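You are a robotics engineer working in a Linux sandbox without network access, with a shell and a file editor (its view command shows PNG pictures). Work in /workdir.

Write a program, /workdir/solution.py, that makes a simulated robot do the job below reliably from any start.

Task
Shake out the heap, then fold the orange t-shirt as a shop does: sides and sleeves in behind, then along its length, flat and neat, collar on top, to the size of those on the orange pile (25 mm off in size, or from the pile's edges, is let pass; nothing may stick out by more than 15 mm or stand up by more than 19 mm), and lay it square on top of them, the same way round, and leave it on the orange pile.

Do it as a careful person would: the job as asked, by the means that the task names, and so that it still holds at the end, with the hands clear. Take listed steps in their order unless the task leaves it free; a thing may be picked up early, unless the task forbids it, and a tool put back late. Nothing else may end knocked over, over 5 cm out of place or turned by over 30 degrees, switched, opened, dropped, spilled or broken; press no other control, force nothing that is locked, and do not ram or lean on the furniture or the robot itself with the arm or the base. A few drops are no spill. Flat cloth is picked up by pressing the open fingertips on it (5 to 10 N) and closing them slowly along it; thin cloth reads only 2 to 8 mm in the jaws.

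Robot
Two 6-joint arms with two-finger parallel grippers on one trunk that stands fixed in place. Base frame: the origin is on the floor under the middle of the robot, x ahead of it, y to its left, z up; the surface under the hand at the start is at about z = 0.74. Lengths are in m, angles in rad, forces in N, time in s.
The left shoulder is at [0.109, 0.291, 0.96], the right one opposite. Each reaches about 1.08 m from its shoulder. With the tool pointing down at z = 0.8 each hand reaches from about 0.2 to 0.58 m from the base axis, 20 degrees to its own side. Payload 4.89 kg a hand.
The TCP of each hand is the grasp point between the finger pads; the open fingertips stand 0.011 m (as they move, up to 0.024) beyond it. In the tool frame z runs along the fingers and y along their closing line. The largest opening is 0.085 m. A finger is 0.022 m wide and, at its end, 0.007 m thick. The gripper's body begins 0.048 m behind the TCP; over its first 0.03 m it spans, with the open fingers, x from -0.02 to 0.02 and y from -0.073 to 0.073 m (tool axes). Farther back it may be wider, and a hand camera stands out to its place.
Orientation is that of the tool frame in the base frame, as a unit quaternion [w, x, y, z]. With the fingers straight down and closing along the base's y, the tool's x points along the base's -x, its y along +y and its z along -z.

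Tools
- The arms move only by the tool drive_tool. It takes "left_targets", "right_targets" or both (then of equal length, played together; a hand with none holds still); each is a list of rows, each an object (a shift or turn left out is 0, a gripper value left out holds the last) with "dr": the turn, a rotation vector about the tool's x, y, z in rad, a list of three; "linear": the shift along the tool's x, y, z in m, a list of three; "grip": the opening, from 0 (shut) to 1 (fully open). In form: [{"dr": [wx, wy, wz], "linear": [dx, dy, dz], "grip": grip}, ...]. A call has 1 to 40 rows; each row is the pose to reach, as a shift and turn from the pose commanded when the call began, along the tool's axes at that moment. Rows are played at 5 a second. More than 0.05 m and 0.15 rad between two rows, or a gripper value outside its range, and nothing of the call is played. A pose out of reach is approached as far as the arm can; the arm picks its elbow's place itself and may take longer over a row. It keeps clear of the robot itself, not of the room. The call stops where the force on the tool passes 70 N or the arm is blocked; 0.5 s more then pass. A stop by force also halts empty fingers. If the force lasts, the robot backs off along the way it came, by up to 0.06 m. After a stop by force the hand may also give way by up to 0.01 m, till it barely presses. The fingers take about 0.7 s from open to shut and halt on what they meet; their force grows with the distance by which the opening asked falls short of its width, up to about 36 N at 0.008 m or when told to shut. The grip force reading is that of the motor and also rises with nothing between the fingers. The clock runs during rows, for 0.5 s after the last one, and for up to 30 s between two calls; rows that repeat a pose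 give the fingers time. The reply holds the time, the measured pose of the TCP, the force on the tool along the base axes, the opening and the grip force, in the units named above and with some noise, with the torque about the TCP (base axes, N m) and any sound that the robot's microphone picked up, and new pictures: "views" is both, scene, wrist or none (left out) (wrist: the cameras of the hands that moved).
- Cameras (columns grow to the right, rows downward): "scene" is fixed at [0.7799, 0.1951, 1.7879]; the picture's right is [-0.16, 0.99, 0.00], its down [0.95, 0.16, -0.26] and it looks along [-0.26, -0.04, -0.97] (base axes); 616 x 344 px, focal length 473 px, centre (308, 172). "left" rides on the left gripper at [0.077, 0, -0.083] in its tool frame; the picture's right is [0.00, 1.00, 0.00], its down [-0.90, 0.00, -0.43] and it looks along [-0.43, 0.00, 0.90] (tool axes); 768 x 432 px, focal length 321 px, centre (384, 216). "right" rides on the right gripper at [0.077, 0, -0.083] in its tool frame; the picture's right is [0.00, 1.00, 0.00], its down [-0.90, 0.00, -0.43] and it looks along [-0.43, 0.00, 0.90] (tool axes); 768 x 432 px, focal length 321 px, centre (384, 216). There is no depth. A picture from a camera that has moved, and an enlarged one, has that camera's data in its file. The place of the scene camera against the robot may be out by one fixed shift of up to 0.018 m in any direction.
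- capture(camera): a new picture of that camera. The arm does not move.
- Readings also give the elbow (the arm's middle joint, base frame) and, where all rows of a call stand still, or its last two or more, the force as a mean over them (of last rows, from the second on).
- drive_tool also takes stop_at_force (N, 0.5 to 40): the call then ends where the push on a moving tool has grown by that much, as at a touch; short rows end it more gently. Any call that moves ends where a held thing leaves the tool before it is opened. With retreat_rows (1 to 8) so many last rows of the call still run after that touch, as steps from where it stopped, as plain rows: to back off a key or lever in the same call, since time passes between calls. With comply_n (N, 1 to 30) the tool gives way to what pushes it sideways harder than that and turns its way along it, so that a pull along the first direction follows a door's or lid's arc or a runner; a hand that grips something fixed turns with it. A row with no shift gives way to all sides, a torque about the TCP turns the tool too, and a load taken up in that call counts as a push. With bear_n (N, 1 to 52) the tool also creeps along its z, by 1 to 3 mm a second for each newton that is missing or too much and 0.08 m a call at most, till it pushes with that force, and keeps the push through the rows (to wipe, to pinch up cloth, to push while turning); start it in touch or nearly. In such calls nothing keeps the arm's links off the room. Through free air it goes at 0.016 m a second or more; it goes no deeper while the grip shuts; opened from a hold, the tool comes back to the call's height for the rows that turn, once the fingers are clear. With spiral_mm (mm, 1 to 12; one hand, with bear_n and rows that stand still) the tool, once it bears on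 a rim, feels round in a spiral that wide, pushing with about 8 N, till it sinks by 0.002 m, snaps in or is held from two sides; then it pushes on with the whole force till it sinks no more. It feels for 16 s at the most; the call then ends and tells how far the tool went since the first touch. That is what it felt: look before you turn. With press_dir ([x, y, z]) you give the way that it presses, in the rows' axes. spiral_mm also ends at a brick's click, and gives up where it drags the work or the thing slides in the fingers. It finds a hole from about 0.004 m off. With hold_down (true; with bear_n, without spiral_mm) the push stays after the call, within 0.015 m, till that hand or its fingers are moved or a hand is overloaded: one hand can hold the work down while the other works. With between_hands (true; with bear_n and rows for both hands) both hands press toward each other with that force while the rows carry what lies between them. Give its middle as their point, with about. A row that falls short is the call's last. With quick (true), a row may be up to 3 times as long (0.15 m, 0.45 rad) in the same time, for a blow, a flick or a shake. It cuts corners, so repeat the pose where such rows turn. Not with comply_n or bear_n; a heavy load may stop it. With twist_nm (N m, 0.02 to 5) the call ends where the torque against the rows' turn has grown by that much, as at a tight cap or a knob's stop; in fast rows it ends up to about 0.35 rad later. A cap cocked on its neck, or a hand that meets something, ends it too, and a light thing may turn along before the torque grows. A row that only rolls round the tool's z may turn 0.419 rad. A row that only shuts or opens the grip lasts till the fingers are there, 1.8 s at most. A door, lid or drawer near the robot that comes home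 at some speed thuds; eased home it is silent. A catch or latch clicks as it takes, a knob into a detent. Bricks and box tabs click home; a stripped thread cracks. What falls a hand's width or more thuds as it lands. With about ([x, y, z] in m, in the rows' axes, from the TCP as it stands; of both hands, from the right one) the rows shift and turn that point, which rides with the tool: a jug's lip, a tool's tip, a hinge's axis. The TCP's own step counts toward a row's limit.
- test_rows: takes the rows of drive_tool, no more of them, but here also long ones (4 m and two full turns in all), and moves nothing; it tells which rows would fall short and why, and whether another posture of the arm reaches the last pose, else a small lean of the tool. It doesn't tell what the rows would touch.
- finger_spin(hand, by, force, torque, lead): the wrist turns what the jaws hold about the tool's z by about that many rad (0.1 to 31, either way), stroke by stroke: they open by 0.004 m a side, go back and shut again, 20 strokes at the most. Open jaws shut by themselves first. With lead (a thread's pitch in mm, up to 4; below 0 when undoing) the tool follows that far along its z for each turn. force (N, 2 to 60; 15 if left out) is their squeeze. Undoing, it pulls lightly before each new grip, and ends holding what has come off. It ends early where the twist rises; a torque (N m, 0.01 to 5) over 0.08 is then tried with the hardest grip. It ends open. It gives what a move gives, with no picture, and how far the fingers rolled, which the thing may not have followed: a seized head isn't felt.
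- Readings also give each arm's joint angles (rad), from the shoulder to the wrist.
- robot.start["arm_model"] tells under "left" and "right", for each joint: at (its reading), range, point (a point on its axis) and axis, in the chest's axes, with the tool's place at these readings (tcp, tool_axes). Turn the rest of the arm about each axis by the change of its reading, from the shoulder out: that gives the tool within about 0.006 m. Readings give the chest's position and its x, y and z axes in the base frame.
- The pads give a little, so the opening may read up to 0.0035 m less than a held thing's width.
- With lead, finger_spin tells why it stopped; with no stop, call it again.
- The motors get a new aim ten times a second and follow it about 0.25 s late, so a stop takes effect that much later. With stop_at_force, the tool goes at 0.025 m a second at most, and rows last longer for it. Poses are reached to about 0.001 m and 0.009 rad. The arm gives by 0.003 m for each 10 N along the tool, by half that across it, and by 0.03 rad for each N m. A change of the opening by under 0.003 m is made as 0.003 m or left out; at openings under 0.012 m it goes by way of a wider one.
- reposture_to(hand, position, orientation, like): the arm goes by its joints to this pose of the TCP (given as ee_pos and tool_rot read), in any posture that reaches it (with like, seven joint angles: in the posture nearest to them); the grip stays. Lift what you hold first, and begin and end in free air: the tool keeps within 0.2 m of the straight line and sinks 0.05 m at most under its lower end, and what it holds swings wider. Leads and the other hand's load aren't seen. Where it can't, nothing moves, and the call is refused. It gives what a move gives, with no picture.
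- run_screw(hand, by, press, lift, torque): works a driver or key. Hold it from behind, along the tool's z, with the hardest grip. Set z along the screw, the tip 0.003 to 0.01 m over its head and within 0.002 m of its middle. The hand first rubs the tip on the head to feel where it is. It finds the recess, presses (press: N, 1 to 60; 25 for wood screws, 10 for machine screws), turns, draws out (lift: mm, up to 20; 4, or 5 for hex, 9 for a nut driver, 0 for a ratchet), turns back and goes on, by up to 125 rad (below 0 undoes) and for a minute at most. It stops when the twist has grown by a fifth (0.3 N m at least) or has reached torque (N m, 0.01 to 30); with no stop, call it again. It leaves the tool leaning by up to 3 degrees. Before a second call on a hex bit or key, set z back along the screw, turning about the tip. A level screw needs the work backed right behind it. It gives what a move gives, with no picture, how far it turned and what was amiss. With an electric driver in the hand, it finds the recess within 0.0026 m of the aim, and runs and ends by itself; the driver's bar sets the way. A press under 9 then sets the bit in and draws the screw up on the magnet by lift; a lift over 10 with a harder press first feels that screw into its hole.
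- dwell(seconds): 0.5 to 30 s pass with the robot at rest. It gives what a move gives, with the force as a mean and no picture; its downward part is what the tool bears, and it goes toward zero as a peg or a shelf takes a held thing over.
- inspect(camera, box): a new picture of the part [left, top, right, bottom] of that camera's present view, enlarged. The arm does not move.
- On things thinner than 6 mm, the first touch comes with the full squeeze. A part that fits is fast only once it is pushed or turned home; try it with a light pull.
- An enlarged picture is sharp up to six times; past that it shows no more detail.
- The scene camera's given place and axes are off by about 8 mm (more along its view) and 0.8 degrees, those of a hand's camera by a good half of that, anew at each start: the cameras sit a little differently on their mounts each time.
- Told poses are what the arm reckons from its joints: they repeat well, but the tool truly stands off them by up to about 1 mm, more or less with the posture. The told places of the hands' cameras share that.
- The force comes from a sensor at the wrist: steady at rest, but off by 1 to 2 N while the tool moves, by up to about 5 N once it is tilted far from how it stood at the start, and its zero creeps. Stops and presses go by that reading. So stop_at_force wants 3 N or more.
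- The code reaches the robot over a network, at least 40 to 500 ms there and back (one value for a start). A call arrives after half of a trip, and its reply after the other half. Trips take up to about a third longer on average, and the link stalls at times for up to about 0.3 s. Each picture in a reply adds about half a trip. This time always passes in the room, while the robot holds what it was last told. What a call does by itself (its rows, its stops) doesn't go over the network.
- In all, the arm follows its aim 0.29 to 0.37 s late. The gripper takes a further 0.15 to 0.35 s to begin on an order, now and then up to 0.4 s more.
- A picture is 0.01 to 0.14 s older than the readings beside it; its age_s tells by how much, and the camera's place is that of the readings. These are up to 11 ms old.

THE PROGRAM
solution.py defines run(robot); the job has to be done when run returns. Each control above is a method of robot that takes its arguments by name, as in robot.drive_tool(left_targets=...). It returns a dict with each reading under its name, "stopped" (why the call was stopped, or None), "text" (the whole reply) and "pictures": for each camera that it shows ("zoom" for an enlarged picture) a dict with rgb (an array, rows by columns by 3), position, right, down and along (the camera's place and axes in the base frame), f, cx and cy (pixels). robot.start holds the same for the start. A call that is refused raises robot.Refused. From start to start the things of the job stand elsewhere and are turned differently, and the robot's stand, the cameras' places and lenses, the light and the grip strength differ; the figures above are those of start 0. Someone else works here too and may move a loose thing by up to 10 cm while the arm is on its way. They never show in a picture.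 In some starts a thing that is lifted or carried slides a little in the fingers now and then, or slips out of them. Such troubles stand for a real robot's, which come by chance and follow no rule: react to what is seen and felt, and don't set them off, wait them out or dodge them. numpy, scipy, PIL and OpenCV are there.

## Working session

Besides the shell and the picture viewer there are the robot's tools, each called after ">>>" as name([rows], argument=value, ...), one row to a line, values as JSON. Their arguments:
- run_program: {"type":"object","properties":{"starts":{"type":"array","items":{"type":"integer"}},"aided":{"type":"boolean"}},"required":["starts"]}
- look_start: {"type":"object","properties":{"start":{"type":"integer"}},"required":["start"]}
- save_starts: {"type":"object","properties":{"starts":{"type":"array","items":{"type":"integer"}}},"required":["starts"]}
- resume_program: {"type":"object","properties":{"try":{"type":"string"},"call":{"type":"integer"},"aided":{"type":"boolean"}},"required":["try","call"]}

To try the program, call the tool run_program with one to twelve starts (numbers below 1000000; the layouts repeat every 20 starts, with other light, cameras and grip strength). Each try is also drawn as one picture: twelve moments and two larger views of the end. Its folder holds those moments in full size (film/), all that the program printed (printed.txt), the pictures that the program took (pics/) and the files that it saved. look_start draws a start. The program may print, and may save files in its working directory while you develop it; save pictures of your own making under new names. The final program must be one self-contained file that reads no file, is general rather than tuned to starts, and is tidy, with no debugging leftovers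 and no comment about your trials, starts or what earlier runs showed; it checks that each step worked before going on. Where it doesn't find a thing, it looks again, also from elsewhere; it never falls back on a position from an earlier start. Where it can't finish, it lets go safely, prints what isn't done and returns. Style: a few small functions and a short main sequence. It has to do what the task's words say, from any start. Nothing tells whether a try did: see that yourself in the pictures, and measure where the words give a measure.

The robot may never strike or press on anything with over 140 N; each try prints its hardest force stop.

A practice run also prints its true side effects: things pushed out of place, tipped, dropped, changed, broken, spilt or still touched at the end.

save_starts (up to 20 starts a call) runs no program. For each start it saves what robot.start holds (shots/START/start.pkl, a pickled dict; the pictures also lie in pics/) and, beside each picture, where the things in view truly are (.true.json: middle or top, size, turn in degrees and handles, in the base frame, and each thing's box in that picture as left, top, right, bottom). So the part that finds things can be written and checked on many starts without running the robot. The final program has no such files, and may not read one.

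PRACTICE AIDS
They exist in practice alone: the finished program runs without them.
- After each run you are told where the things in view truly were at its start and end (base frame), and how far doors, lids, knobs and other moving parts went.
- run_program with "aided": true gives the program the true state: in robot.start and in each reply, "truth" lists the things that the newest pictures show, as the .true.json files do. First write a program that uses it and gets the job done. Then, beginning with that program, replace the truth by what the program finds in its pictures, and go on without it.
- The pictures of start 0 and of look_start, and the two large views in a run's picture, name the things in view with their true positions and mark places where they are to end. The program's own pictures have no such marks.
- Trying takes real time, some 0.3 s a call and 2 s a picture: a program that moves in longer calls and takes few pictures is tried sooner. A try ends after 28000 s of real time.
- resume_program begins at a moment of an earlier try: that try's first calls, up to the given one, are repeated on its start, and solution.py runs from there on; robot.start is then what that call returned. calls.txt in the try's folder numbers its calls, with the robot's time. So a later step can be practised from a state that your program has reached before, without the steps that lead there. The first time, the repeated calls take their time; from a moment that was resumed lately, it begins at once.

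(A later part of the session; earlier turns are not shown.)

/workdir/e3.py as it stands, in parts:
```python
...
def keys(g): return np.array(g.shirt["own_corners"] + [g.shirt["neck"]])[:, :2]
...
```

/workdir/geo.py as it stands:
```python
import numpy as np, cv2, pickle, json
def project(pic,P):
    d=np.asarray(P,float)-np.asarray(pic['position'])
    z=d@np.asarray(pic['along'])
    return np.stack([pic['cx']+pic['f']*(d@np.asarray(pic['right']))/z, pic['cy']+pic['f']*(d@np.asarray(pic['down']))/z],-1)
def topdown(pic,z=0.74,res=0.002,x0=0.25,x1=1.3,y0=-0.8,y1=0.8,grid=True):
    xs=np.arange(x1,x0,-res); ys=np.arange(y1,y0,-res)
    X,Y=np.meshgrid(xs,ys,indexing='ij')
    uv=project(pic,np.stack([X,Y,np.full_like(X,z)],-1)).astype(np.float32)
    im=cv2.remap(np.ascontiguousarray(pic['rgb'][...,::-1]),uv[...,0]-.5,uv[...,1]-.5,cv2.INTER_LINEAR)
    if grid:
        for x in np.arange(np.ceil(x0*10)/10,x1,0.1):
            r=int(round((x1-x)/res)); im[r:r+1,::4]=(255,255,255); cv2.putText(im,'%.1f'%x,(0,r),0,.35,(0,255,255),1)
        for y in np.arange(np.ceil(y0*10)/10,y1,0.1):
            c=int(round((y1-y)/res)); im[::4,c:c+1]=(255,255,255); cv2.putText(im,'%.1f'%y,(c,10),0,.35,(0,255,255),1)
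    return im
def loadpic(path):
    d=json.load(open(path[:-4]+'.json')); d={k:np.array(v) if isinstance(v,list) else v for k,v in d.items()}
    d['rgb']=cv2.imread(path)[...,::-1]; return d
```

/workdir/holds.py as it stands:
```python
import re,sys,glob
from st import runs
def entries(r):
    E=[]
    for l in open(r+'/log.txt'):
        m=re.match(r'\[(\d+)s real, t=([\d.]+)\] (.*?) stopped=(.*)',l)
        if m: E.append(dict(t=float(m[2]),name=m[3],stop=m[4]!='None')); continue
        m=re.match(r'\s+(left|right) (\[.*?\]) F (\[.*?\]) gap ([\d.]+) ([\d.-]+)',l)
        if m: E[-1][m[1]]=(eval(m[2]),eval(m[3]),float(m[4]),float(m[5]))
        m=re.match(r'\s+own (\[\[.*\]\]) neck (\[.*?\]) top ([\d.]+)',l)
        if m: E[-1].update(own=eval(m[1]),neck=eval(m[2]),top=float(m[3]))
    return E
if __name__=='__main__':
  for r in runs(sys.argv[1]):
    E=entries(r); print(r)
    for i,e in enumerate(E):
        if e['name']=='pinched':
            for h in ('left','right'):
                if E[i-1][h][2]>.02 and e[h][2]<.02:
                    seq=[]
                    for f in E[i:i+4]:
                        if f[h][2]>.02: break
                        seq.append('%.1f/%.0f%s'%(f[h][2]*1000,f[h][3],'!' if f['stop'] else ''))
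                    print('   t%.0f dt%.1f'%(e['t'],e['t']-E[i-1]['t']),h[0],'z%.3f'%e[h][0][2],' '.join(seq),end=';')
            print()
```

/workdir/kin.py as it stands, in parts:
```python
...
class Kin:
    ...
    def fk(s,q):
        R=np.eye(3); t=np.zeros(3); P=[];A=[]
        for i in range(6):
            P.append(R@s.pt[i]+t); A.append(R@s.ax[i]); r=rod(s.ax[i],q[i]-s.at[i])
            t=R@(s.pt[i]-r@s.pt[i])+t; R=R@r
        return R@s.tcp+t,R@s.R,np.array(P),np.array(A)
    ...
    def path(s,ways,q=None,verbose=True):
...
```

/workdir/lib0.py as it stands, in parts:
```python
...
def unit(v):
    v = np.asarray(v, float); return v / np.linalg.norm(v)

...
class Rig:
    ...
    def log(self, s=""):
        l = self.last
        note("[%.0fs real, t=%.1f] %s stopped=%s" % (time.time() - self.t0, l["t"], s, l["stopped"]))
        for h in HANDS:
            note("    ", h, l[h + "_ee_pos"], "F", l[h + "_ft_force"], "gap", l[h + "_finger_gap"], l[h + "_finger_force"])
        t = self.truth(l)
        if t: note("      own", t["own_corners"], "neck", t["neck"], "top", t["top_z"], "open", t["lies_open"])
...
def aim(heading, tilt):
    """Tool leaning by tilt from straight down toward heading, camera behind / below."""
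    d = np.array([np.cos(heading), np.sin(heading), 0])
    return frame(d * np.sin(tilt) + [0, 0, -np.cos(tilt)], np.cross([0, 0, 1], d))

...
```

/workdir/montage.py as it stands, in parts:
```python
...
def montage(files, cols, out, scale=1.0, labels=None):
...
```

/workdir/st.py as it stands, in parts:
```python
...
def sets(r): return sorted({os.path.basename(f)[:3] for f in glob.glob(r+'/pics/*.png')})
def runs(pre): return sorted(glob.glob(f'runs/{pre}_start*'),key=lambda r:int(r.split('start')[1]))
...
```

View /workdir/v/a.png

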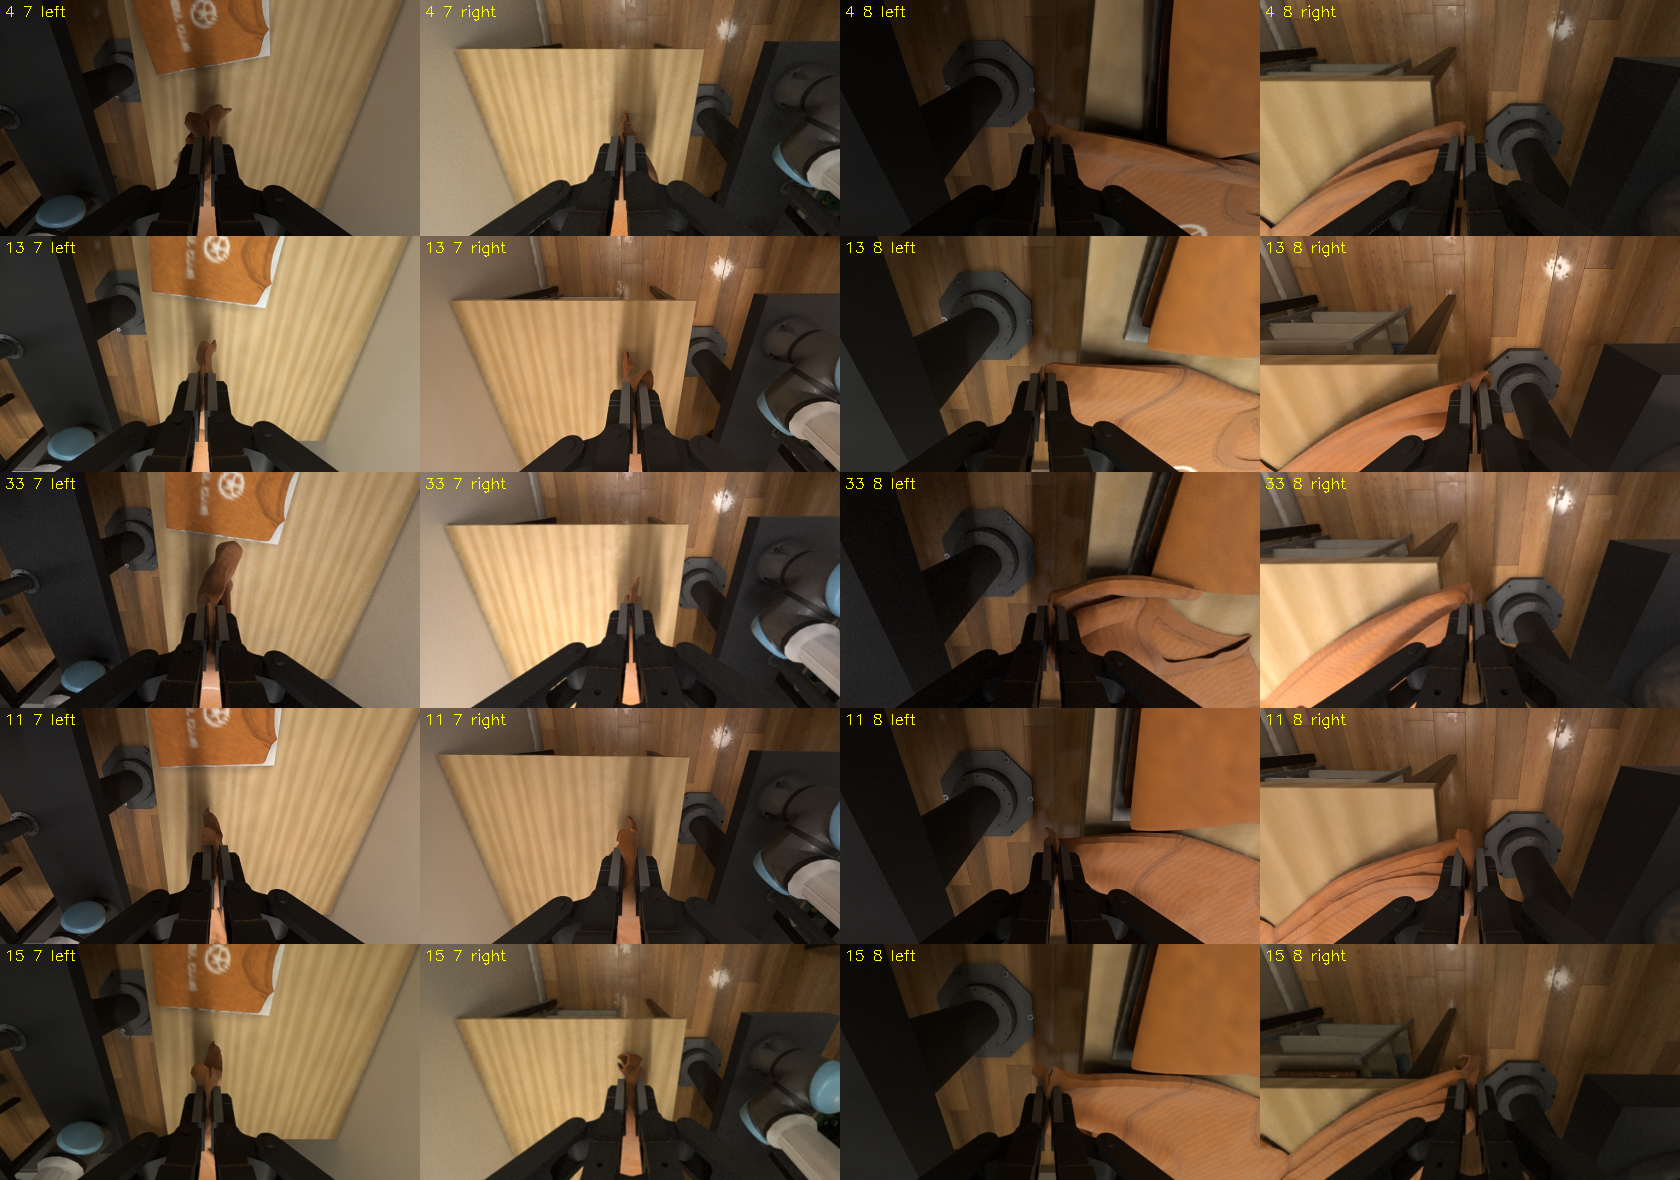

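```bash
cd /workdir; python - <<'E'
from holds import *
import numpy as np
for r in runs('004'):
    E=entries(r); print(r[-8:],end=': ')
    L=[l.split()[-1][:5] for l in open(r+'/log.txt') if l.startswith('low')]
    print(L,end=' ')
    for e in E:
        if e['name'] in('hang','hanging') and 'own' in e:
            K=np.array(e['own']+[e['neck']])
            s=''
            for h in ('left','right'):
                if e[h][2]<.02:
                    d=np.linalg.norm(K-np.array(e[h][0]),axis=1); s+='%s%d(%.2f) '%(h[0],d.argmin(),d.min())
            print('| t%.0f'%e['t'],s,'low',K[:,2].argmin(),end=' ')
    print()
E
sed -n 1,200p e2.py | grep -n "def main" -A45
```

```text
4_start0: ['0.512', '0.599'] | t10 r4(0.03)  low 1 | t27 l0(0.09)  low 4 
4_start1: ['0.605', '0.725'] | t10 r4(0.03)  low 1 | t30 l1(0.03)  low 3 
4_start2: ['0.608', '0.710'] | t9 r4(0.03)  low 1 | t32 l1(0.01)  low 3 
4_start3: ['0.521', '0.611'] | t9 r4(0.03)  low 1 | t30 l0(0.03)  low 4 
4_start4: ['0.383', '0.752'] | t9 r0(0.29)  low 2 | t30 l3(0.02)  low 1 
4_start5: ['0.533', '0.602'] | t10 r4(0.03)  low 1 | t26 l0(0.09)  low 4 
4_start7: ['0.422', '0.743'] | t12 r0(0.29)  low 2 | t35 l2(0.03)  low 0 
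4_start9: ['0.359', '0.665'] | t9 r1(0.29)  low 3 | t33 l4(0.05)  low 0 
_start10: ['0.599', '0.686'] | t10 r4(0.03)  low 1 | t27 l1(0.03)  low 3 
_start11: ['0.425', '0.719'] | t12 r0(0.28)  low 2 | t33 l2(0.02)  low 0 
_start13: ['0.398', '0.733'] | t12 r0(0.29)  low 2 | t31 l3(0.03)  low 1 
_start16: ['0.422', '0.728'] | t10 r0(0.29)  low 2 | t27 l2(0.03)  low 0 
48:def main(robot):
49-    g = Rig(robot)
50-    k = int(round(robot.start["left_ee_pos"][0] * 1e4))
51-    opening = (0.4, 0.6)[k % 2]; which = (0, 2)[k // 2 % 2]
52-    note("variant", opening, which)
53-    thr = {c: thr_of(robot, c) for c in ("left", "right", "scene")}; note(thr)
54-    heap = g.truth(robot.start)["centre"]
55-    g.move(right=[([heap[0], heap[1], 0.95], aim(0.8, 0), 0.7), ([heap[0], heap[1], 0.81], None)] + [(None, None, 0.0)] * 5); g.log("down")
56-    hang_and_catch(g, "right", thr, True, opening)
57-    L = hang_and_catch(g, "left", thr, False, opening)
58-    lay(g, L - 0.07, 0.45, -0.17)
59-    c = np.array(g.shirt["own_corners"])[which:which + 2]; c = c[np.argsort(-c[:, 1])]
60-    mid = np.array(g.shirt["centre"])
61-    spots = {}
62-    for h, p in zip(HANDS, c):
63-        q = p + 0.025 * unit((mid - p) * [1, 1, 0])
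64-        if q[1] > 0.03 or q[1] < -0.52 or q[0] < 0.36: note("corner off the free table", q); return
65-        spots[h] = reach(h, np.r_[q[:2], 0.77], OUT[h], 0.805)
66-    if np.linalg.norm(c[0] - c[1]) < 0.2: note("too close"); return
67-    g.move(**{h: (p + [0, 0, 0.15], R) for h, (p, R) in spots.items()}, step=.1, turn=.3, quick=True)
68-    pinch(g, spots, opening, views="wrist")
69-    g.move(**{h: reach(h, g.pos(h) + [0, 0, 0.3], OUT[h]) for h in HANDS}); g.log("up")
70-    lay(g, 0.36 if which == 0 else 0.55, 0.6 if which == 0 else 0.52, -0.2)
71-
72-def run(robot):
73-    import traceback
74-    try: main(robot)
75-    except Exception:
76-        note(traceback.format_exc()); print(traceback.format_exc()[-200:])
```

```bash
cd /workdir; python - <<'E'
from st import *
ims=[];lab=[]
for s in (0,3,5,9,1,2,10):
    r=f'runs/004_start{s}'; S=sets(r)
    fs=[f for f in sorted(glob.glob(r+'/pics/*.png'))]
    byset={k:[f for f in fs if os.path.basename(f)[:3]==k] for k in S}
    single=[v[0] for k,v in byset.items() if len(v)==1]
    print(s,[os.path.basename(f) for f in single], S)
    for f in single[:4]:
        ims.append(cv2.resize(cv2.imread(f),(340,191),interpolation=cv2.INTER_AREA)); lab.append(f'{s} '+os.path.basename(f))
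    f=sorted(glob.glob(r+'/pics/*scene.png'))[-1]
    ims.append(cv2.resize(cv2.imread(f),(340,191),interpolation=cv2.INTER_AREA)); lab.append(f'{s} '+os.path.basename(f))
montage(ims,5,'v/a.png',labels=lab)
E
```

```text
0 ['004_left.png', '007_left.png', '012_right.png', '015_right.png'] ['000', '004', '005', '007', '012', '013', '015', '017', '019', '020']
3 ['004_left.png', '007_left.png', '012_right.png', '015_right.png'] ['000', '004', '005', '007', '012', '013', '015', '017', '019', '020']
5 ['004_left.png', '007_left.png', '012_right.png', '015_right.png'] ['000', '004', '005', '007', '012', '013', '015', '017', '019', '020']
9 ['004_left.png', '007_left.png', '012_right.png', '015_right.png'] ['000', '004', '005', '007', '012', '013', '015', '017', '019', '020']
1 ['004_left.png', '007_left.png', '012_right.png', '015_right.png'] ['000', '004', '005', '007', '012', '013', '015', '017', '019', '020', '023', '026', '028', '029']
2 ['004_left.png', '007_left.png', '012_right.png', '015_right.png'] ['000', '004', '005', '007', '012', '013', '015', '017', '019', '020']
10 ['004_left.png', '007_left.png', '012_right.png', '015_right.png'] ['000', '004', '005', '007', '012', '013', '015', '017', '019', '020']
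```

View /workdir/v/a.png

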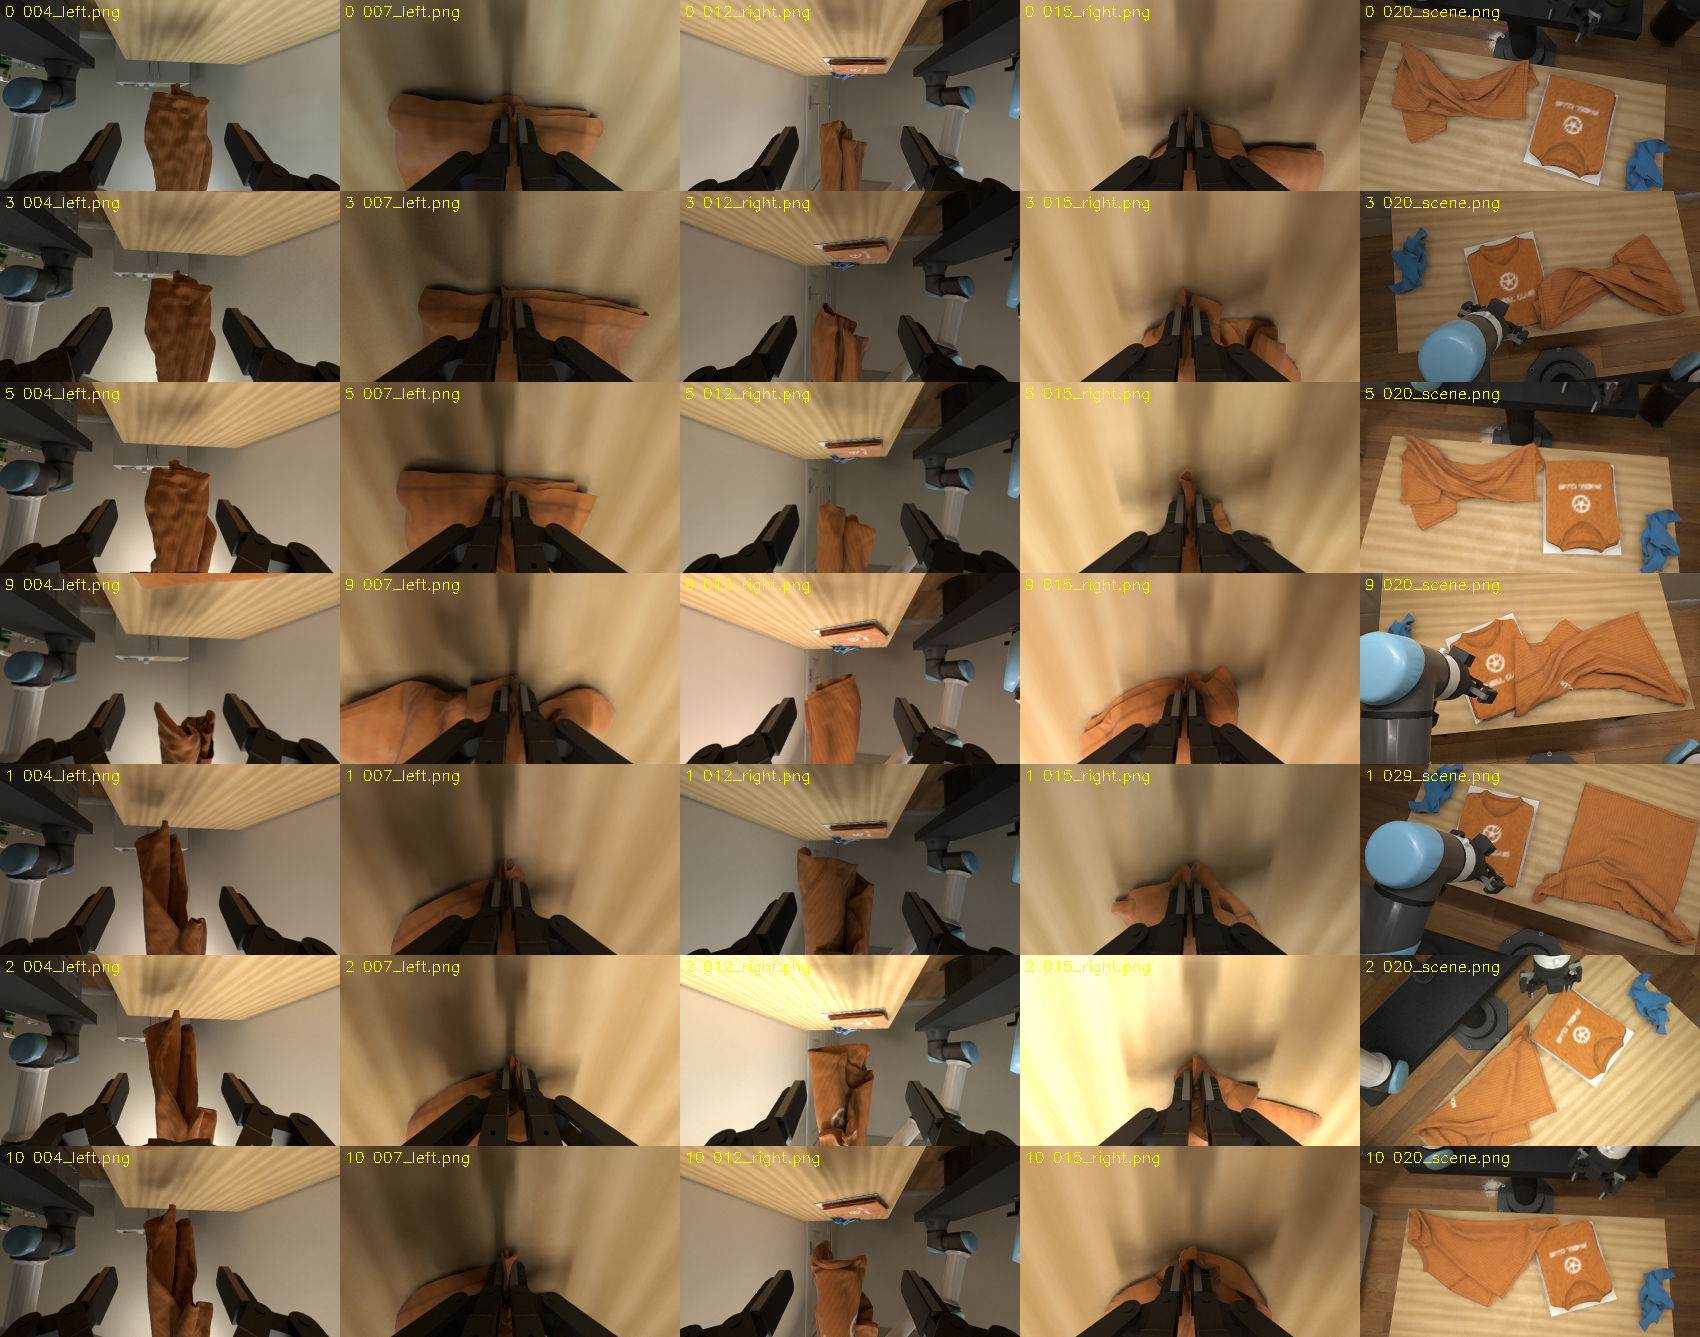

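```bash
cd /workdir; cat kin.py; grep -h "stopped=stop" runs/00[456]*/log.txt | cut -c1-260 | head -20; python - <<'E'
import pickle
s=pickle.load(open('shots/0/start.pkl','rb')); print(s.keys()); print(s['arm_model']['left'])
E
```

```text
import numpy as np, pickle
from scipy.spatial.transform import Rotation as Rot
from lib0 import frame, down, unit
S=pickle.load(open('/workdir/shots/0/start.pkl','rb'))
J=[0,1,3,4,5,6]
def rod(a,t):
    K=np.array([[0,-a[2],a[1]],[a[2],0,-a[0]],[-a[1],a[0],0]]); return np.eye(3)+np.sin(t)*K+(1-np.cos(t))*K@K
class Kin:
    def __init__(s,h):
        m=S['arm_model'][h]; c=np.array([0,0,.96])
        s.at=np.array(m['at'])[J]; s.rng=np.array(m['range'])[J]; s.pt=np.array(m['point'])[J]+c; s.ax=np.array([unit(a) for a in np.array(m['axis'])[J]])
        s.tcp=np.array(m['tcp'])+c; s.R=np.array(m['tool_axes']).T
    def fk(s,q):
        R=np.eye(3); t=np.zeros(3); P=[];A=[]
        for i in range(6):
            P.append(R@s.pt[i]+t); A.append(R@s.ax[i]); r=rod(s.ax[i],q[i]-s.at[i])
            t=R@(s.pt[i]-r@s.pt[i])+t; R=R@r
        return R@s.tcp+t,R@s.R,np.array(P),np.array(A)
    def ik(s,p,R,q,n=40):
        q=np.array(q,float)
        for _ in range(n):
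            p0,R0,P,A=s.fk(q); e=np.r_[p-p0,0.3*Rot.from_matrix(R@R0.T).as_rotvec()]
            if np.linalg.norm(e)<2e-4: break
            Jm=np.vstack([np.cross(A,p0-P).T,0.3*A.T]); d=Jm.T@np.linalg.solve(Jm@Jm.T+1e-4*np.eye(6),e)
            q=np.clip(q+d*min(1,0.3/np.abs(d).max()),s.rng[:,0],s.rng[:,1])
        return q,np.linalg.norm(e)
    def path(s,ways,q=None,verbose=True):
        q=s.at if q is None else q
        p0,R0,_,_=s.fk(q); ok=True
        for p,R in ways:
            p=np.array(p,float); rv=Rot.from_matrix(R0.T@R).as_rotvec(); n=int(max(np.linalg.norm(p-p0)/.045,np.linalg.norm(rv)/.13))+1; worst=0; dq=0
            for i in range(1,n+1):
                q1,e=s.ik(p0+(p-p0)*i/n,R0@Rot.from_rotvec(rv*i/n).as_matrix(),q); worst=max(worst,e); dq=max(dq,np.abs(q1-q).max()); q=q1
            if verbose: print(np.round(p,2),'rows',n,'err %.3f dq %.2f'%(worst,dq),'q',np.round(q,2),'wrist',np.round(s.fk(q)[2][3:],2).tolist())
            ok&=worst<2e-3; p0,R0=p,R
        return q,ok
K={h:Kin(h) for h in ('left','right')}
[2241s real, t=136.9] folded B stopped=stopped in row 3 (left hand): the force on the tool passed its limit at 80 N (the readings are from after the stop); the commanded pose is now the measured one
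[2204s real, t=123.3] folded B stopped=stopped in row 3 (left hand): the force on the tool passed its limit at 104 N (the readings are from after the stop); the commanded pose is now the measured one
[1809s real, t=108.4] folded B stopped=stopped in row 4 (left hand): the force on the tool passed its limit at 94 N (the readings are from after the stop); the commanded pose is now the measured one
[2468s real, t=159.6] over pile stopped=stopped in row 10 (left hand): the held thing left the tool; the commanded pose is now the measured one
[1987s real, t=117.5] hanging stopped=stopped in row 4 (left hand): the held thing left the tool; the commanded pose is now the measured one
[1841s real, t=109.4] hanging stopped=stopped in row 4 (left hand): the held thing left the tool; the commanded pose is now the measured one
[1309s real, t=74.6] hanging stopped=stopped in row 3 (left hand): the held thing left the tool; the commanded pose is now the measured one
dict_keys(['stopped', 'text', 't', 'left_ee_pos', 'left_tool_rot', 'left_ft_force', 'left_ft_torque', 'left_finger_gap', 'left_finger_force', 'left_joint angles', 'left_elbow', 'right_ee_pos', 'right_tool_rot', 'right_ft_force', 'right_ft_torque', 'right_finger_gap', 'right_finger_force', 'right_joint angles', 'right_elbow', 'chest position', 'chest axes', 'pictures', 'arm_model'])
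{'at': [-0.36285, 0.0829, 0.0, 1.56835, 1.64986, 1.57132, -0.36285], 'range': [[-2.96706, 2.96706], [-1.65806, 1.95477], [0.0, 0.0], [0.03491, 2.86234], [-1.15192, 4.76475], [-2.96706, 2.96706], [-3.05433, 3.05433]], 'point': [[0.06, 0.42, 0.0], [0.109, 0.291, 0.0], [0.109, 0.291, 0.0], [0.0954, 0.4259, 0.4235], [0.4607, 0.5646, 0.3921], [0.5057, 0.4459, 0.3921], [0.5991, 0.4814, 0.2919]], 'axis': [[0.0, 0.0, -1.0], [-0.3549, 0.9349, 0.0], [0.0, 0.0, 0.0], [-0.3549, 0.9349, 0.0], [0.3549, -0.9349, 0.0], [0.9349, 0.3549, -0.0013], [0.0014, 0.0, 1.0]], 'slides': [False, False, False, False, False, False, False], 'tcp': [0.5989, 0.4814, 0.1499], 'tool_axes': [[-1.0, 0.0001, 0.0014], [0.0001, 1.0, 0.0], [-0.0014, 0.0, -1.0]]}
```

```bash
cd /workdir; cat > clear.py <<'E'
from kin import *
from lib0 import aim, reach
def segs(h,q):
    p,R,P,A=K[h].fk(q); z=R[:,2]; w=p-0.2425*z; lat=unit(P[4]-P[3])
    rad=unit(w-P[4])
    return {'upper':(P[1],P[2]+lat*.138,.06),'elbow':(P[2],P[2]+lat*.19,.06),'fore':(P[2],P[3],.045),'w1':(P[3]-lat*.04,P[4],.045),'w2':(P[4]-rad*.05,w,.045),'w3':(w-z*.055,p-z*.11,.045),'grip':(p-z*.11,p-z*.05,.04),'cam':(p+R@[.04,0,-.09],p+R@[.077,0,-.09],.025)}
def dist(a,b):
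    t=np.linspace(0,1,15)[:,None]; A=a[0]+t*(a[1]-a[0]); B=b[0]+t*(b[1]-b[0])
    return np.linalg.norm(A[:,None]-B[None],axis=2).min()-a[2]-b[2]
def clearance(qL,qR):
    a,b=segs('left',qL),segs('right',qR)
    return min((round(dist(a[i],b[j]),3),i,j) for i in a for j in b)
OUT = {"left": aim(-np.pi / 2, 0), "right": aim(np.pi / 2, 0)}
def rz(a): return Rot.from_rotvec([0, 0, a]).as_matrix()
def ry(a): return Rot.from_rotvec([0, a, 0]).as_matrix()
def test(name,L,R):
    q={}; ok={}
    for h,(p,M) in (('left',L),('right',R)):
        q[h],ok[h]=K[h].path([([.6,.3 if h=='left' else -.3,1.1],OUT[h]),(p,M)],verbose=False)
    print(name,ok,clearance(q['left'],q['right']),np.round(q['left'],2),np.round(q['right'],2))
if __name__=='__main__':
    P=-np.pi/2; d=np.radians
    test('ref',([.64,-.04,.775],rz(P)@OUT['left']),([.41,-.04,.775],rz(P)@OUT['right']))
    for D in (.12,.16,.2):
        for lL,lR in ((0,0),(0,15),(10,10),(0,25),(10,20)):
            test(f'{D} {lL} {lR}',([.62+D/2,-.19,.77],rz(P)@OUT['left']@ry(d(lL))),([.62-D/2,-.19,.77],rz(P)@OUT['right']@ry(d(lR))))
    print((rz(P)@OUT['right']@ry(d(20)))[:,2])
    for D in (.12,.16,.2):
        for l in (0,-10,-20):
            test(f'pile {D} {l}',([.4,.33+D/2,.82],OUT['left']@ry(d(l))),([.4,.33-D/2,.82],OUT['right']@ry(d(l))))
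E
python clear.py
```

```text
ref {'left': np.True_, 'right': np.True_} (np.float64(0.03), 'w2', 'w2') [ 0.49  0.82  1.38  2.2   1.57 -2.65] [0.56 0.44 2.11 2.56 1.57 0.56]
0.12 0 0 {'left': np.True_, 'right': np.True_} (np.float64(-0.02), 'w1', 'w2') [ 0.62  1.15  0.74  1.89  1.57 -2.52] [0.19 0.51 2.02 2.52 1.57 0.19]
0.12 0 15 {'left': np.True_, 'right': np.True_} (np.float64(-0.058), 'w2', 'w3') [ 0.62  1.15  0.74  1.89  1.57 -2.52] [0.17 0.57 1.82 2.14 1.53 0.16]
0.12 10 10 {'left': np.True_, 'right': np.True_} (np.float64(-0.073), 'w3', 'w3') [ 0.65  1.08  0.93  2.15  1.68 -2.5 ] [0.17 0.54 1.89 2.26 1.54 0.17]
0.12 0 25 {'left': np.True_, 'right': np.True_} (np.float64(-0.09), 'w3', 'w3') [ 0.62  1.15  0.74  1.89  1.57 -2.52] [0.16 0.64 1.68 1.9  1.51 0.14]
0.12 10 20 {'left': np.True_, 'right': np.True_} (np.float64(-0.087), 'w3', 'w2') [ 0.65  1.08  0.93  2.15  1.68 -2.5 ] [0.16 0.61 1.75 2.01 1.52 0.15]
0.16 0 0 {'left': np.True_, 'right': np.True_} (np.float64(0.002), 'w2', 'w2') [ 0.61  1.2   0.64  1.84  1.57 -2.53] [0.19 0.48 2.07 2.55 1.57 0.19]
0.16 0 15 {'left': np.True_, 'right': np.True_} (np.float64(-0.036), 'w2', 'w3') [ 0.61  1.2   0.64  1.84  1.57 -2.53] [0.17 0.54 1.88 2.16 1.53 0.17]
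0.16 10 10 {'left': np.True_, 'right': np.True_} (np.float64(-0.044), 'w2', 'w2') [ 0.64  1.12  0.84  2.11  1.67 -2.51] [0.18 0.51 1.95 2.29 1.54 0.18]
0.16 0 25 {'left': np.True_, 'right': np.True_} (np.float64(-0.063), 'w2', 'w3') [ 0.61  1.2   0.64  1.84  1.57 -2.53] [0.16 0.61 1.75 1.92 1.5  0.15]
0.16 10 20 {'left': np.True_, 'right': np.True_} (np.float64(-0.081), 'w3', 'w3') [ 0.64  1.12  0.84  2.11  1.67 -2.51] [0.17 0.57 1.81 2.04 1.51 0.16]
0.2 0 0 {'left': np.True_, 'right': np.True_} (np.float64(0.023), 'w2', 'w2') [ 0.6   1.26  0.51  1.77  1.57 -2.55] [0.2  0.45 2.12 2.57 1.57 0.2 ]
0.2 0 15 {'left': np.True_, 'right': np.True_} (np.float64(-0.015), 'w2', 'w3') [ 0.6   1.26  0.51  1.77  1.57 -2.55] [0.18 0.51 1.94 2.19 1.53 0.17]
0.2 10 10 {'left': np.True_, 'right': np.True_} (np.float64(-0.021), 'w1', 'w2') [ 0.62  1.16  0.75  2.06  1.67 -2.52] [0.18 0.48 2.   2.31 1.54 0.18]
0.2 0 25 {'left': np.True_, 'right': np.True_} (np.float64(-0.043), 'w2', 'w3') [ 0.6   1.26  0.51  1.77  1.57 -2.55] [0.17 0.58 1.81 1.95 1.5  0.15]
0.2 10 20 {'left': np.True_, 'right': np.True_} (np.float64(-0.048), 'w2', 'w3') [ 0.62  1.16  0.75  2.06  1.67 -2.52] [0.17 0.54 1.87 2.07 1.51 0.16]
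[-3.42020143e-01 -5.50010339e-17 -9.39692621e-01]
pile 0.12 0 {'left': np.True_, 'right': np.True_} (np.float64(0.024), 'w2', 'w2') [-0.32 -0.02  2.56  2.54  1.57 -1.89] [ 0.94  0.83  1.24  2.07  1.57 -0.63]
pile 0.12 -10 {'left': np.True_, 'right': np.True_} (np.float64(0.057), 'grip', 'grip') [-0.44 -0.04  2.56  2.45  1.41 -2.02] [ 0.9   0.77  1.4   2.3   1.46 -0.66]
pile 0.12 -20 {'left': np.True_, 'right': np.True_} (np.float64(0.074), 'grip', 'grip') [-0.55 -0.02  2.54  2.33  1.28 -2.15] [ 0.87  0.74  1.53  2.54  1.35 -0.67]
pile 0.16 0 {'left': np.True_, 'right': np.True_} (np.float64(0.059), 'w2', 'w2') [-0.38 -0.02  2.56  2.54  1.57 -1.95] [ 0.92  0.79  1.31  2.1   1.57 -0.65]
pile 0.16 -10 {'left': np.True_, 'right': np.True_} (np.float64(0.097), 'grip', 'grip') [-0.5  -0.03  2.55  2.43  1.42 -2.07] [ 0.89  0.74  1.46  2.33  1.46 -0.68]
pile 0.16 -20 {'left': np.True_, 'right': np.True_} (np.float64(0.114), 'grip', 'grip') [-0.61 -0.02  2.53  2.31  1.29 -2.21] [ 0.85  0.71  1.59  2.57  1.34 -0.69]
pile 0.2 0 {'left': np.True_, 'right': np.True_} (np.float64(0.091), 'w2', 'w2') [-0.43 -0.02  2.56  2.54  1.57 -2.  ] [ 0.91  0.75  1.38  2.13  1.57 -0.67]
pile 0.2 -10 {'left': np.True_, 'right': np.True_} (np.float64(0.137), 'grip', 'grip') [-0.55 -0.03  2.54  2.42  1.42 -2.13] [ 0.87  0.7   1.53  2.36  1.46 -0.7 ]
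pile 0.2 -20 {'left': np.True_, 'right': np.True_} (np.float64(0.154), 'grip', 'grip') [-0.66 -0.01  2.52  2.29  1.3  -2.26] [ 0.83  0.68  1.65  2.59  1.34 -0.71]
```

```bash
cd /workdir; python - <<'E'
from clear import *
P=-np.pi/2; d=np.radians
for c in ((.6,-.19),(.56,-.19),(.6,-.14)):
  for D in (.12,.16,.2):
    for lL,lR in ((0,-15),(-8,-12),(0,-22),(8,-25)):
        test(f'{c} {D} {lL} {lR}',([c[0]+D/2,c[1],.77],rz(P)@OUT['left']@ry(d(lL))),([c[0]-D/2,c[1],.77],rz(P)@OUT['right']@ry(d(lR))))
E
```

```text
(0.6, -0.19) 0.12 0 -15 {'left': np.True_, 'right': np.True_} (np.float64(0.019), 'w2', 'w2') [ 0.64  1.1   0.84  1.94  1.57 -2.51] [0.22 0.49 2.23 2.97 1.63 0.21]
(0.6, -0.19) 0.12 -8 -12 {'left': np.True_, 'right': np.True_} (np.float64(0.03), 'w2', 'w2') [ 0.61  1.17  0.67  1.72  1.49 -2.53] [0.21 0.48 2.2  2.88 1.61 0.21]
(0.6, -0.19) 0.12 0 -22 {'left': np.True_, 'right': np.True_} (np.float64(0.037), 'w2', 'w3') [ 0.64  1.1   0.84  1.94  1.57 -2.51] [0.23 0.52 2.29 3.19 1.66 0.22]
(0.6, -0.19) 0.12 8 -25 {'left': np.True_, 'right': np.True_} (np.float64(0.023), 'w2', 'w3') [ 0.66  1.05  0.97  2.13  1.66 -2.49] [0.24 0.54 2.31 3.28 1.67 0.22]
(0.6, -0.19) 0.16 0 -15 {'left': np.True_, 'right': np.True_} (np.float64(0.043), 'w2', 'w3') [ 0.62  1.15  0.74  1.89  1.57 -2.52] [0.23 0.46 2.28 3.   1.63 0.22]
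(0.6, -0.19) 0.16 -8 -12 {'left': np.True_, 'right': np.True_} (np.float64(0.059), 'w2', 'w2') [ 0.6   1.23  0.55  1.66  1.49 -2.55] [0.22 0.45 2.25 2.91 1.62 0.22]
(0.6, -0.19) 0.16 0 -22 {'left': np.True_, 'right': np.True_} (np.float64(0.063), 'w2', 'w3') [ 0.62  1.15  0.74  1.89  1.57 -2.52] [0.24 0.5  2.34 3.21 1.66 0.23]
(0.6, -0.19) 0.16 8 -25 {'left': np.True_, 'right': np.True_} (np.float64(0.045), 'w2', 'w3') [ 0.65  1.09  0.89  2.1   1.65 -2.5 ] [0.25 0.53 2.36 3.31 1.68 0.23]
(0.6, -0.19) 0.2 0 -15 {'left': np.True_, 'right': np.True_} (np.float64(0.072), 'w2', 'w3') [ 0.61  1.2   0.64  1.84  1.57 -2.53] [0.24 0.44 2.33 3.03 1.63 0.23]
(0.6, -0.19) 0.2 -8 -12 {'left': np.True_, 'right': np.True_} (np.float64(0.091), 'w2', 'w2') [ 0.59  1.31  0.39  1.58  1.49 -2.56] [0.23 0.43 2.3  2.94 1.62 0.23]
(0.6, -0.19) 0.2 0 -22 {'left': np.True_, 'right': np.True_} (np.float64(0.093), 'w2', 'w3') [ 0.61  1.2   0.64  1.84  1.57 -2.53] [0.26 0.49 2.39 3.24 1.67 0.24]
(0.6, -0.19) 0.2 8 -25 {'left': np.True_, 'right': np.True_} (np.float64(0.072), 'w2', 'w3') [ 0.63  1.13  0.81  2.05  1.65 -2.51] [0.26 0.51 2.41 3.34 1.68 0.24]
(0.56, -0.19) 0.12 0 -15 {'left': np.True_, 'right': np.True_} (np.float64(0.023), 'w2', 'w2') [ 0.67  1.02  0.99  2.02  1.57 -2.48] [0.24 0.44 2.33 3.03 1.63 0.23]
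(0.56, -0.19) 0.12 -8 -12 {'left': np.True_, 'right': np.True_} (np.float64(0.034), 'w2', 'w2') [ 0.64  1.08  0.85  1.82  1.49 -2.51] [0.23 0.43 2.3  2.94 1.62 0.23]
(0.56, -0.19) 0.12 0 -22 {'left': np.True_, 'right': np.True_} (np.float64(0.041), 'w2', 'w3') [ 0.67  1.02  0.99  2.02  1.57 -2.48] [0.26 0.49 2.39 3.24 1.67 0.24]
(0.56, -0.19) 0.12 8 -25 {'left': np.True_, 'right': np.True_} (np.float64(0.027), 'w2', 'w3') [ 0.69  0.99  1.1   2.2   1.66 -2.45] [0.26 0.51 2.41 3.34 1.68 0.24]
(0.56, -0.19) 0.16 0 -15 {'left': np.True_, 'right': np.True_} (np.float64(0.047), 'w2', 'w3') [ 0.65  1.06  0.92  1.98  1.57 -2.49] [0.25 0.42 2.38 3.05 1.64 0.24]
(0.56, -0.19) 0.16 -8 -12 {'left': np.True_, 'right': np.True_} (np.float64(0.062), 'w2', 'w2') [ 0.63  1.12  0.77  1.78  1.49 -2.52] [0.24 0.41 2.35 2.96 1.62 0.24]
(0.56, -0.19) 0.16 0 -22 {'left': np.True_, 'right': np.True_} (np.float64(0.067), 'w2', 'w3') [ 0.65  1.06  0.92  1.98  1.57 -2.49] [0.27 0.47 2.43 3.27 1.67 0.25]
(0.56, -0.19) 0.16 8 -25 {'left': np.True_, 'right': np.True_} (np.float64(0.049), 'w2', 'w3') [ 0.68  1.02  1.04  2.17  1.66 -2.47] [0.28 0.5  2.45 3.37 1.69 0.25]
(0.56, -0.19) 0.2 0 -15 {'left': np.True_, 'right': np.True_} (np.float64(0.075), 'w2', 'w3') [ 0.64  1.1   0.84  1.94  1.57 -2.51] [0.26 0.4  2.42 3.08 1.64 0.26]
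(0.56, -0.19) 0.2 -8 -12 {'left': np.True_, 'right': np.True_} (np.float64(0.094), 'w2', 'w2') [ 0.61  1.17  0.67  1.72  1.49 -2.53] [0.26 0.39 2.39 2.98 1.62 0.25]
(0.56, -0.19) 0.2 0 -22 {'left': np.True_, 'right': np.True_} (np.float64(0.097), 'w2', 'w3') [ 0.64  1.1   0.84  1.94  1.57 -2.51] [0.28 0.45 2.48 3.3  1.68 0.26]
(0.56, -0.19) 0.2 8 -25 {'left': np.True_, 'right': np.True_} (np.float64(0.076), 'w2', 'w3') [ 0.66  1.05  0.97  2.13  1.66 -2.49] [0.29 0.49 2.5  3.4  1.69 0.27]
(0.6, -0.14) 0.12 0 -15 {'left': np.True_, 'right': np.True_} (np.float64(0.011), 'w2', 'w3') [ 0.59  1.01  1.03  2.03  1.57 -2.55] [0.32 0.52 2.16 2.92 1.65 0.31]
(0.6, -0.14) 0.12 -8 -12 {'left': np.True_, 'right': np.True_} (np.float64(0.023), 'w2', 'w2') [ 0.56  1.06  0.89  1.83  1.5  -2.58] [0.31 0.51 2.13 2.84 1.63 0.31]
(0.6, -0.14) 0.12 0 -22 {'left': np.True_, 'right': np.True_} (np.float64(0.03), 'w2', 'w3') [ 0.59  1.01  1.03  2.03  1.57 -2.55] [0.34 0.55 2.21 3.12 1.7  0.32]
(0.6, -0.14) 0.12 8 -25 {'left': np.True_, 'right': np.True_} (np.float64(0.015), 'w2', 'w3') [ 0.61  0.97  1.15  2.23  1.65 -2.54] [0.35 0.57 2.23 3.21 1.72 0.32]
(0.6, -0.14) 0.16 0 -15 {'left': np.True_, 'right': np.True_} (np.float64(0.036), 'w2', 'w3') [ 0.57  1.04  0.95  2.    1.57 -2.57] [0.33 0.5  2.2  2.95 1.66 0.32]
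(0.6, -0.14) 0.16 -8 -12 {'left': np.True_, 'right': np.True_} (np.float64(0.052), 'w2', 'w2') [ 0.55  1.11  0.79  1.78  1.5  -2.59] [0.33 0.49 2.18 2.86 1.64 0.32]
(0.6, -0.14) 0.16 0 -22 {'left': np.True_, 'right': np.True_} (np.float64(0.057), 'w2', 'w3') [ 0.57  1.04  0.95  2.    1.57 -2.57] [0.36 0.53 2.26 3.15 1.7  0.33]
(0.6, -0.14) 0.16 8 -25 {'left': np.True_, 'right': np.True_} (np.float64(0.038), 'w2', 'w3') [ 0.6   1.    1.08  2.2   1.65 -2.55] [0.36 0.55 2.28 3.24 1.72 0.33]
(0.6, -0.14) 0.2 0 -15 {'left': np.True_, 'right': np.True_} (np.float64(0.065), 'w2', 'w3') [ 0.56  1.09  0.87  1.95  1.57 -2.58] [0.35 0.48 2.25 2.97 1.66 0.34]
(0.6, -0.14) 0.2 -8 -12 {'left': np.True_, 'right': np.True_} (np.float64(0.085), 'w2', 'w2') [ 0.54  1.16  0.69  1.73  1.5  -2.61] [0.34 0.47 2.22 2.89 1.64 0.33]
(0.6, -0.14) 0.2 0 -22 {'left': np.True_, 'right': np.True_} (np.float64(0.087), 'w2', 'w3') [ 0.56  1.09  0.87  1.95  1.57 -2.58] [0.37 0.51 2.3  3.18 1.71 0.35]
(0.6, -0.14) 0.2 8 -25 {'left': np.True_, 'right': np.True_} (np.float64(0.065), 'w2', 'w3') [ 0.58  1.04  1.01  2.16  1.65 -2.56] [0.38 0.53 2.32 3.27 1.73 0.35]
```

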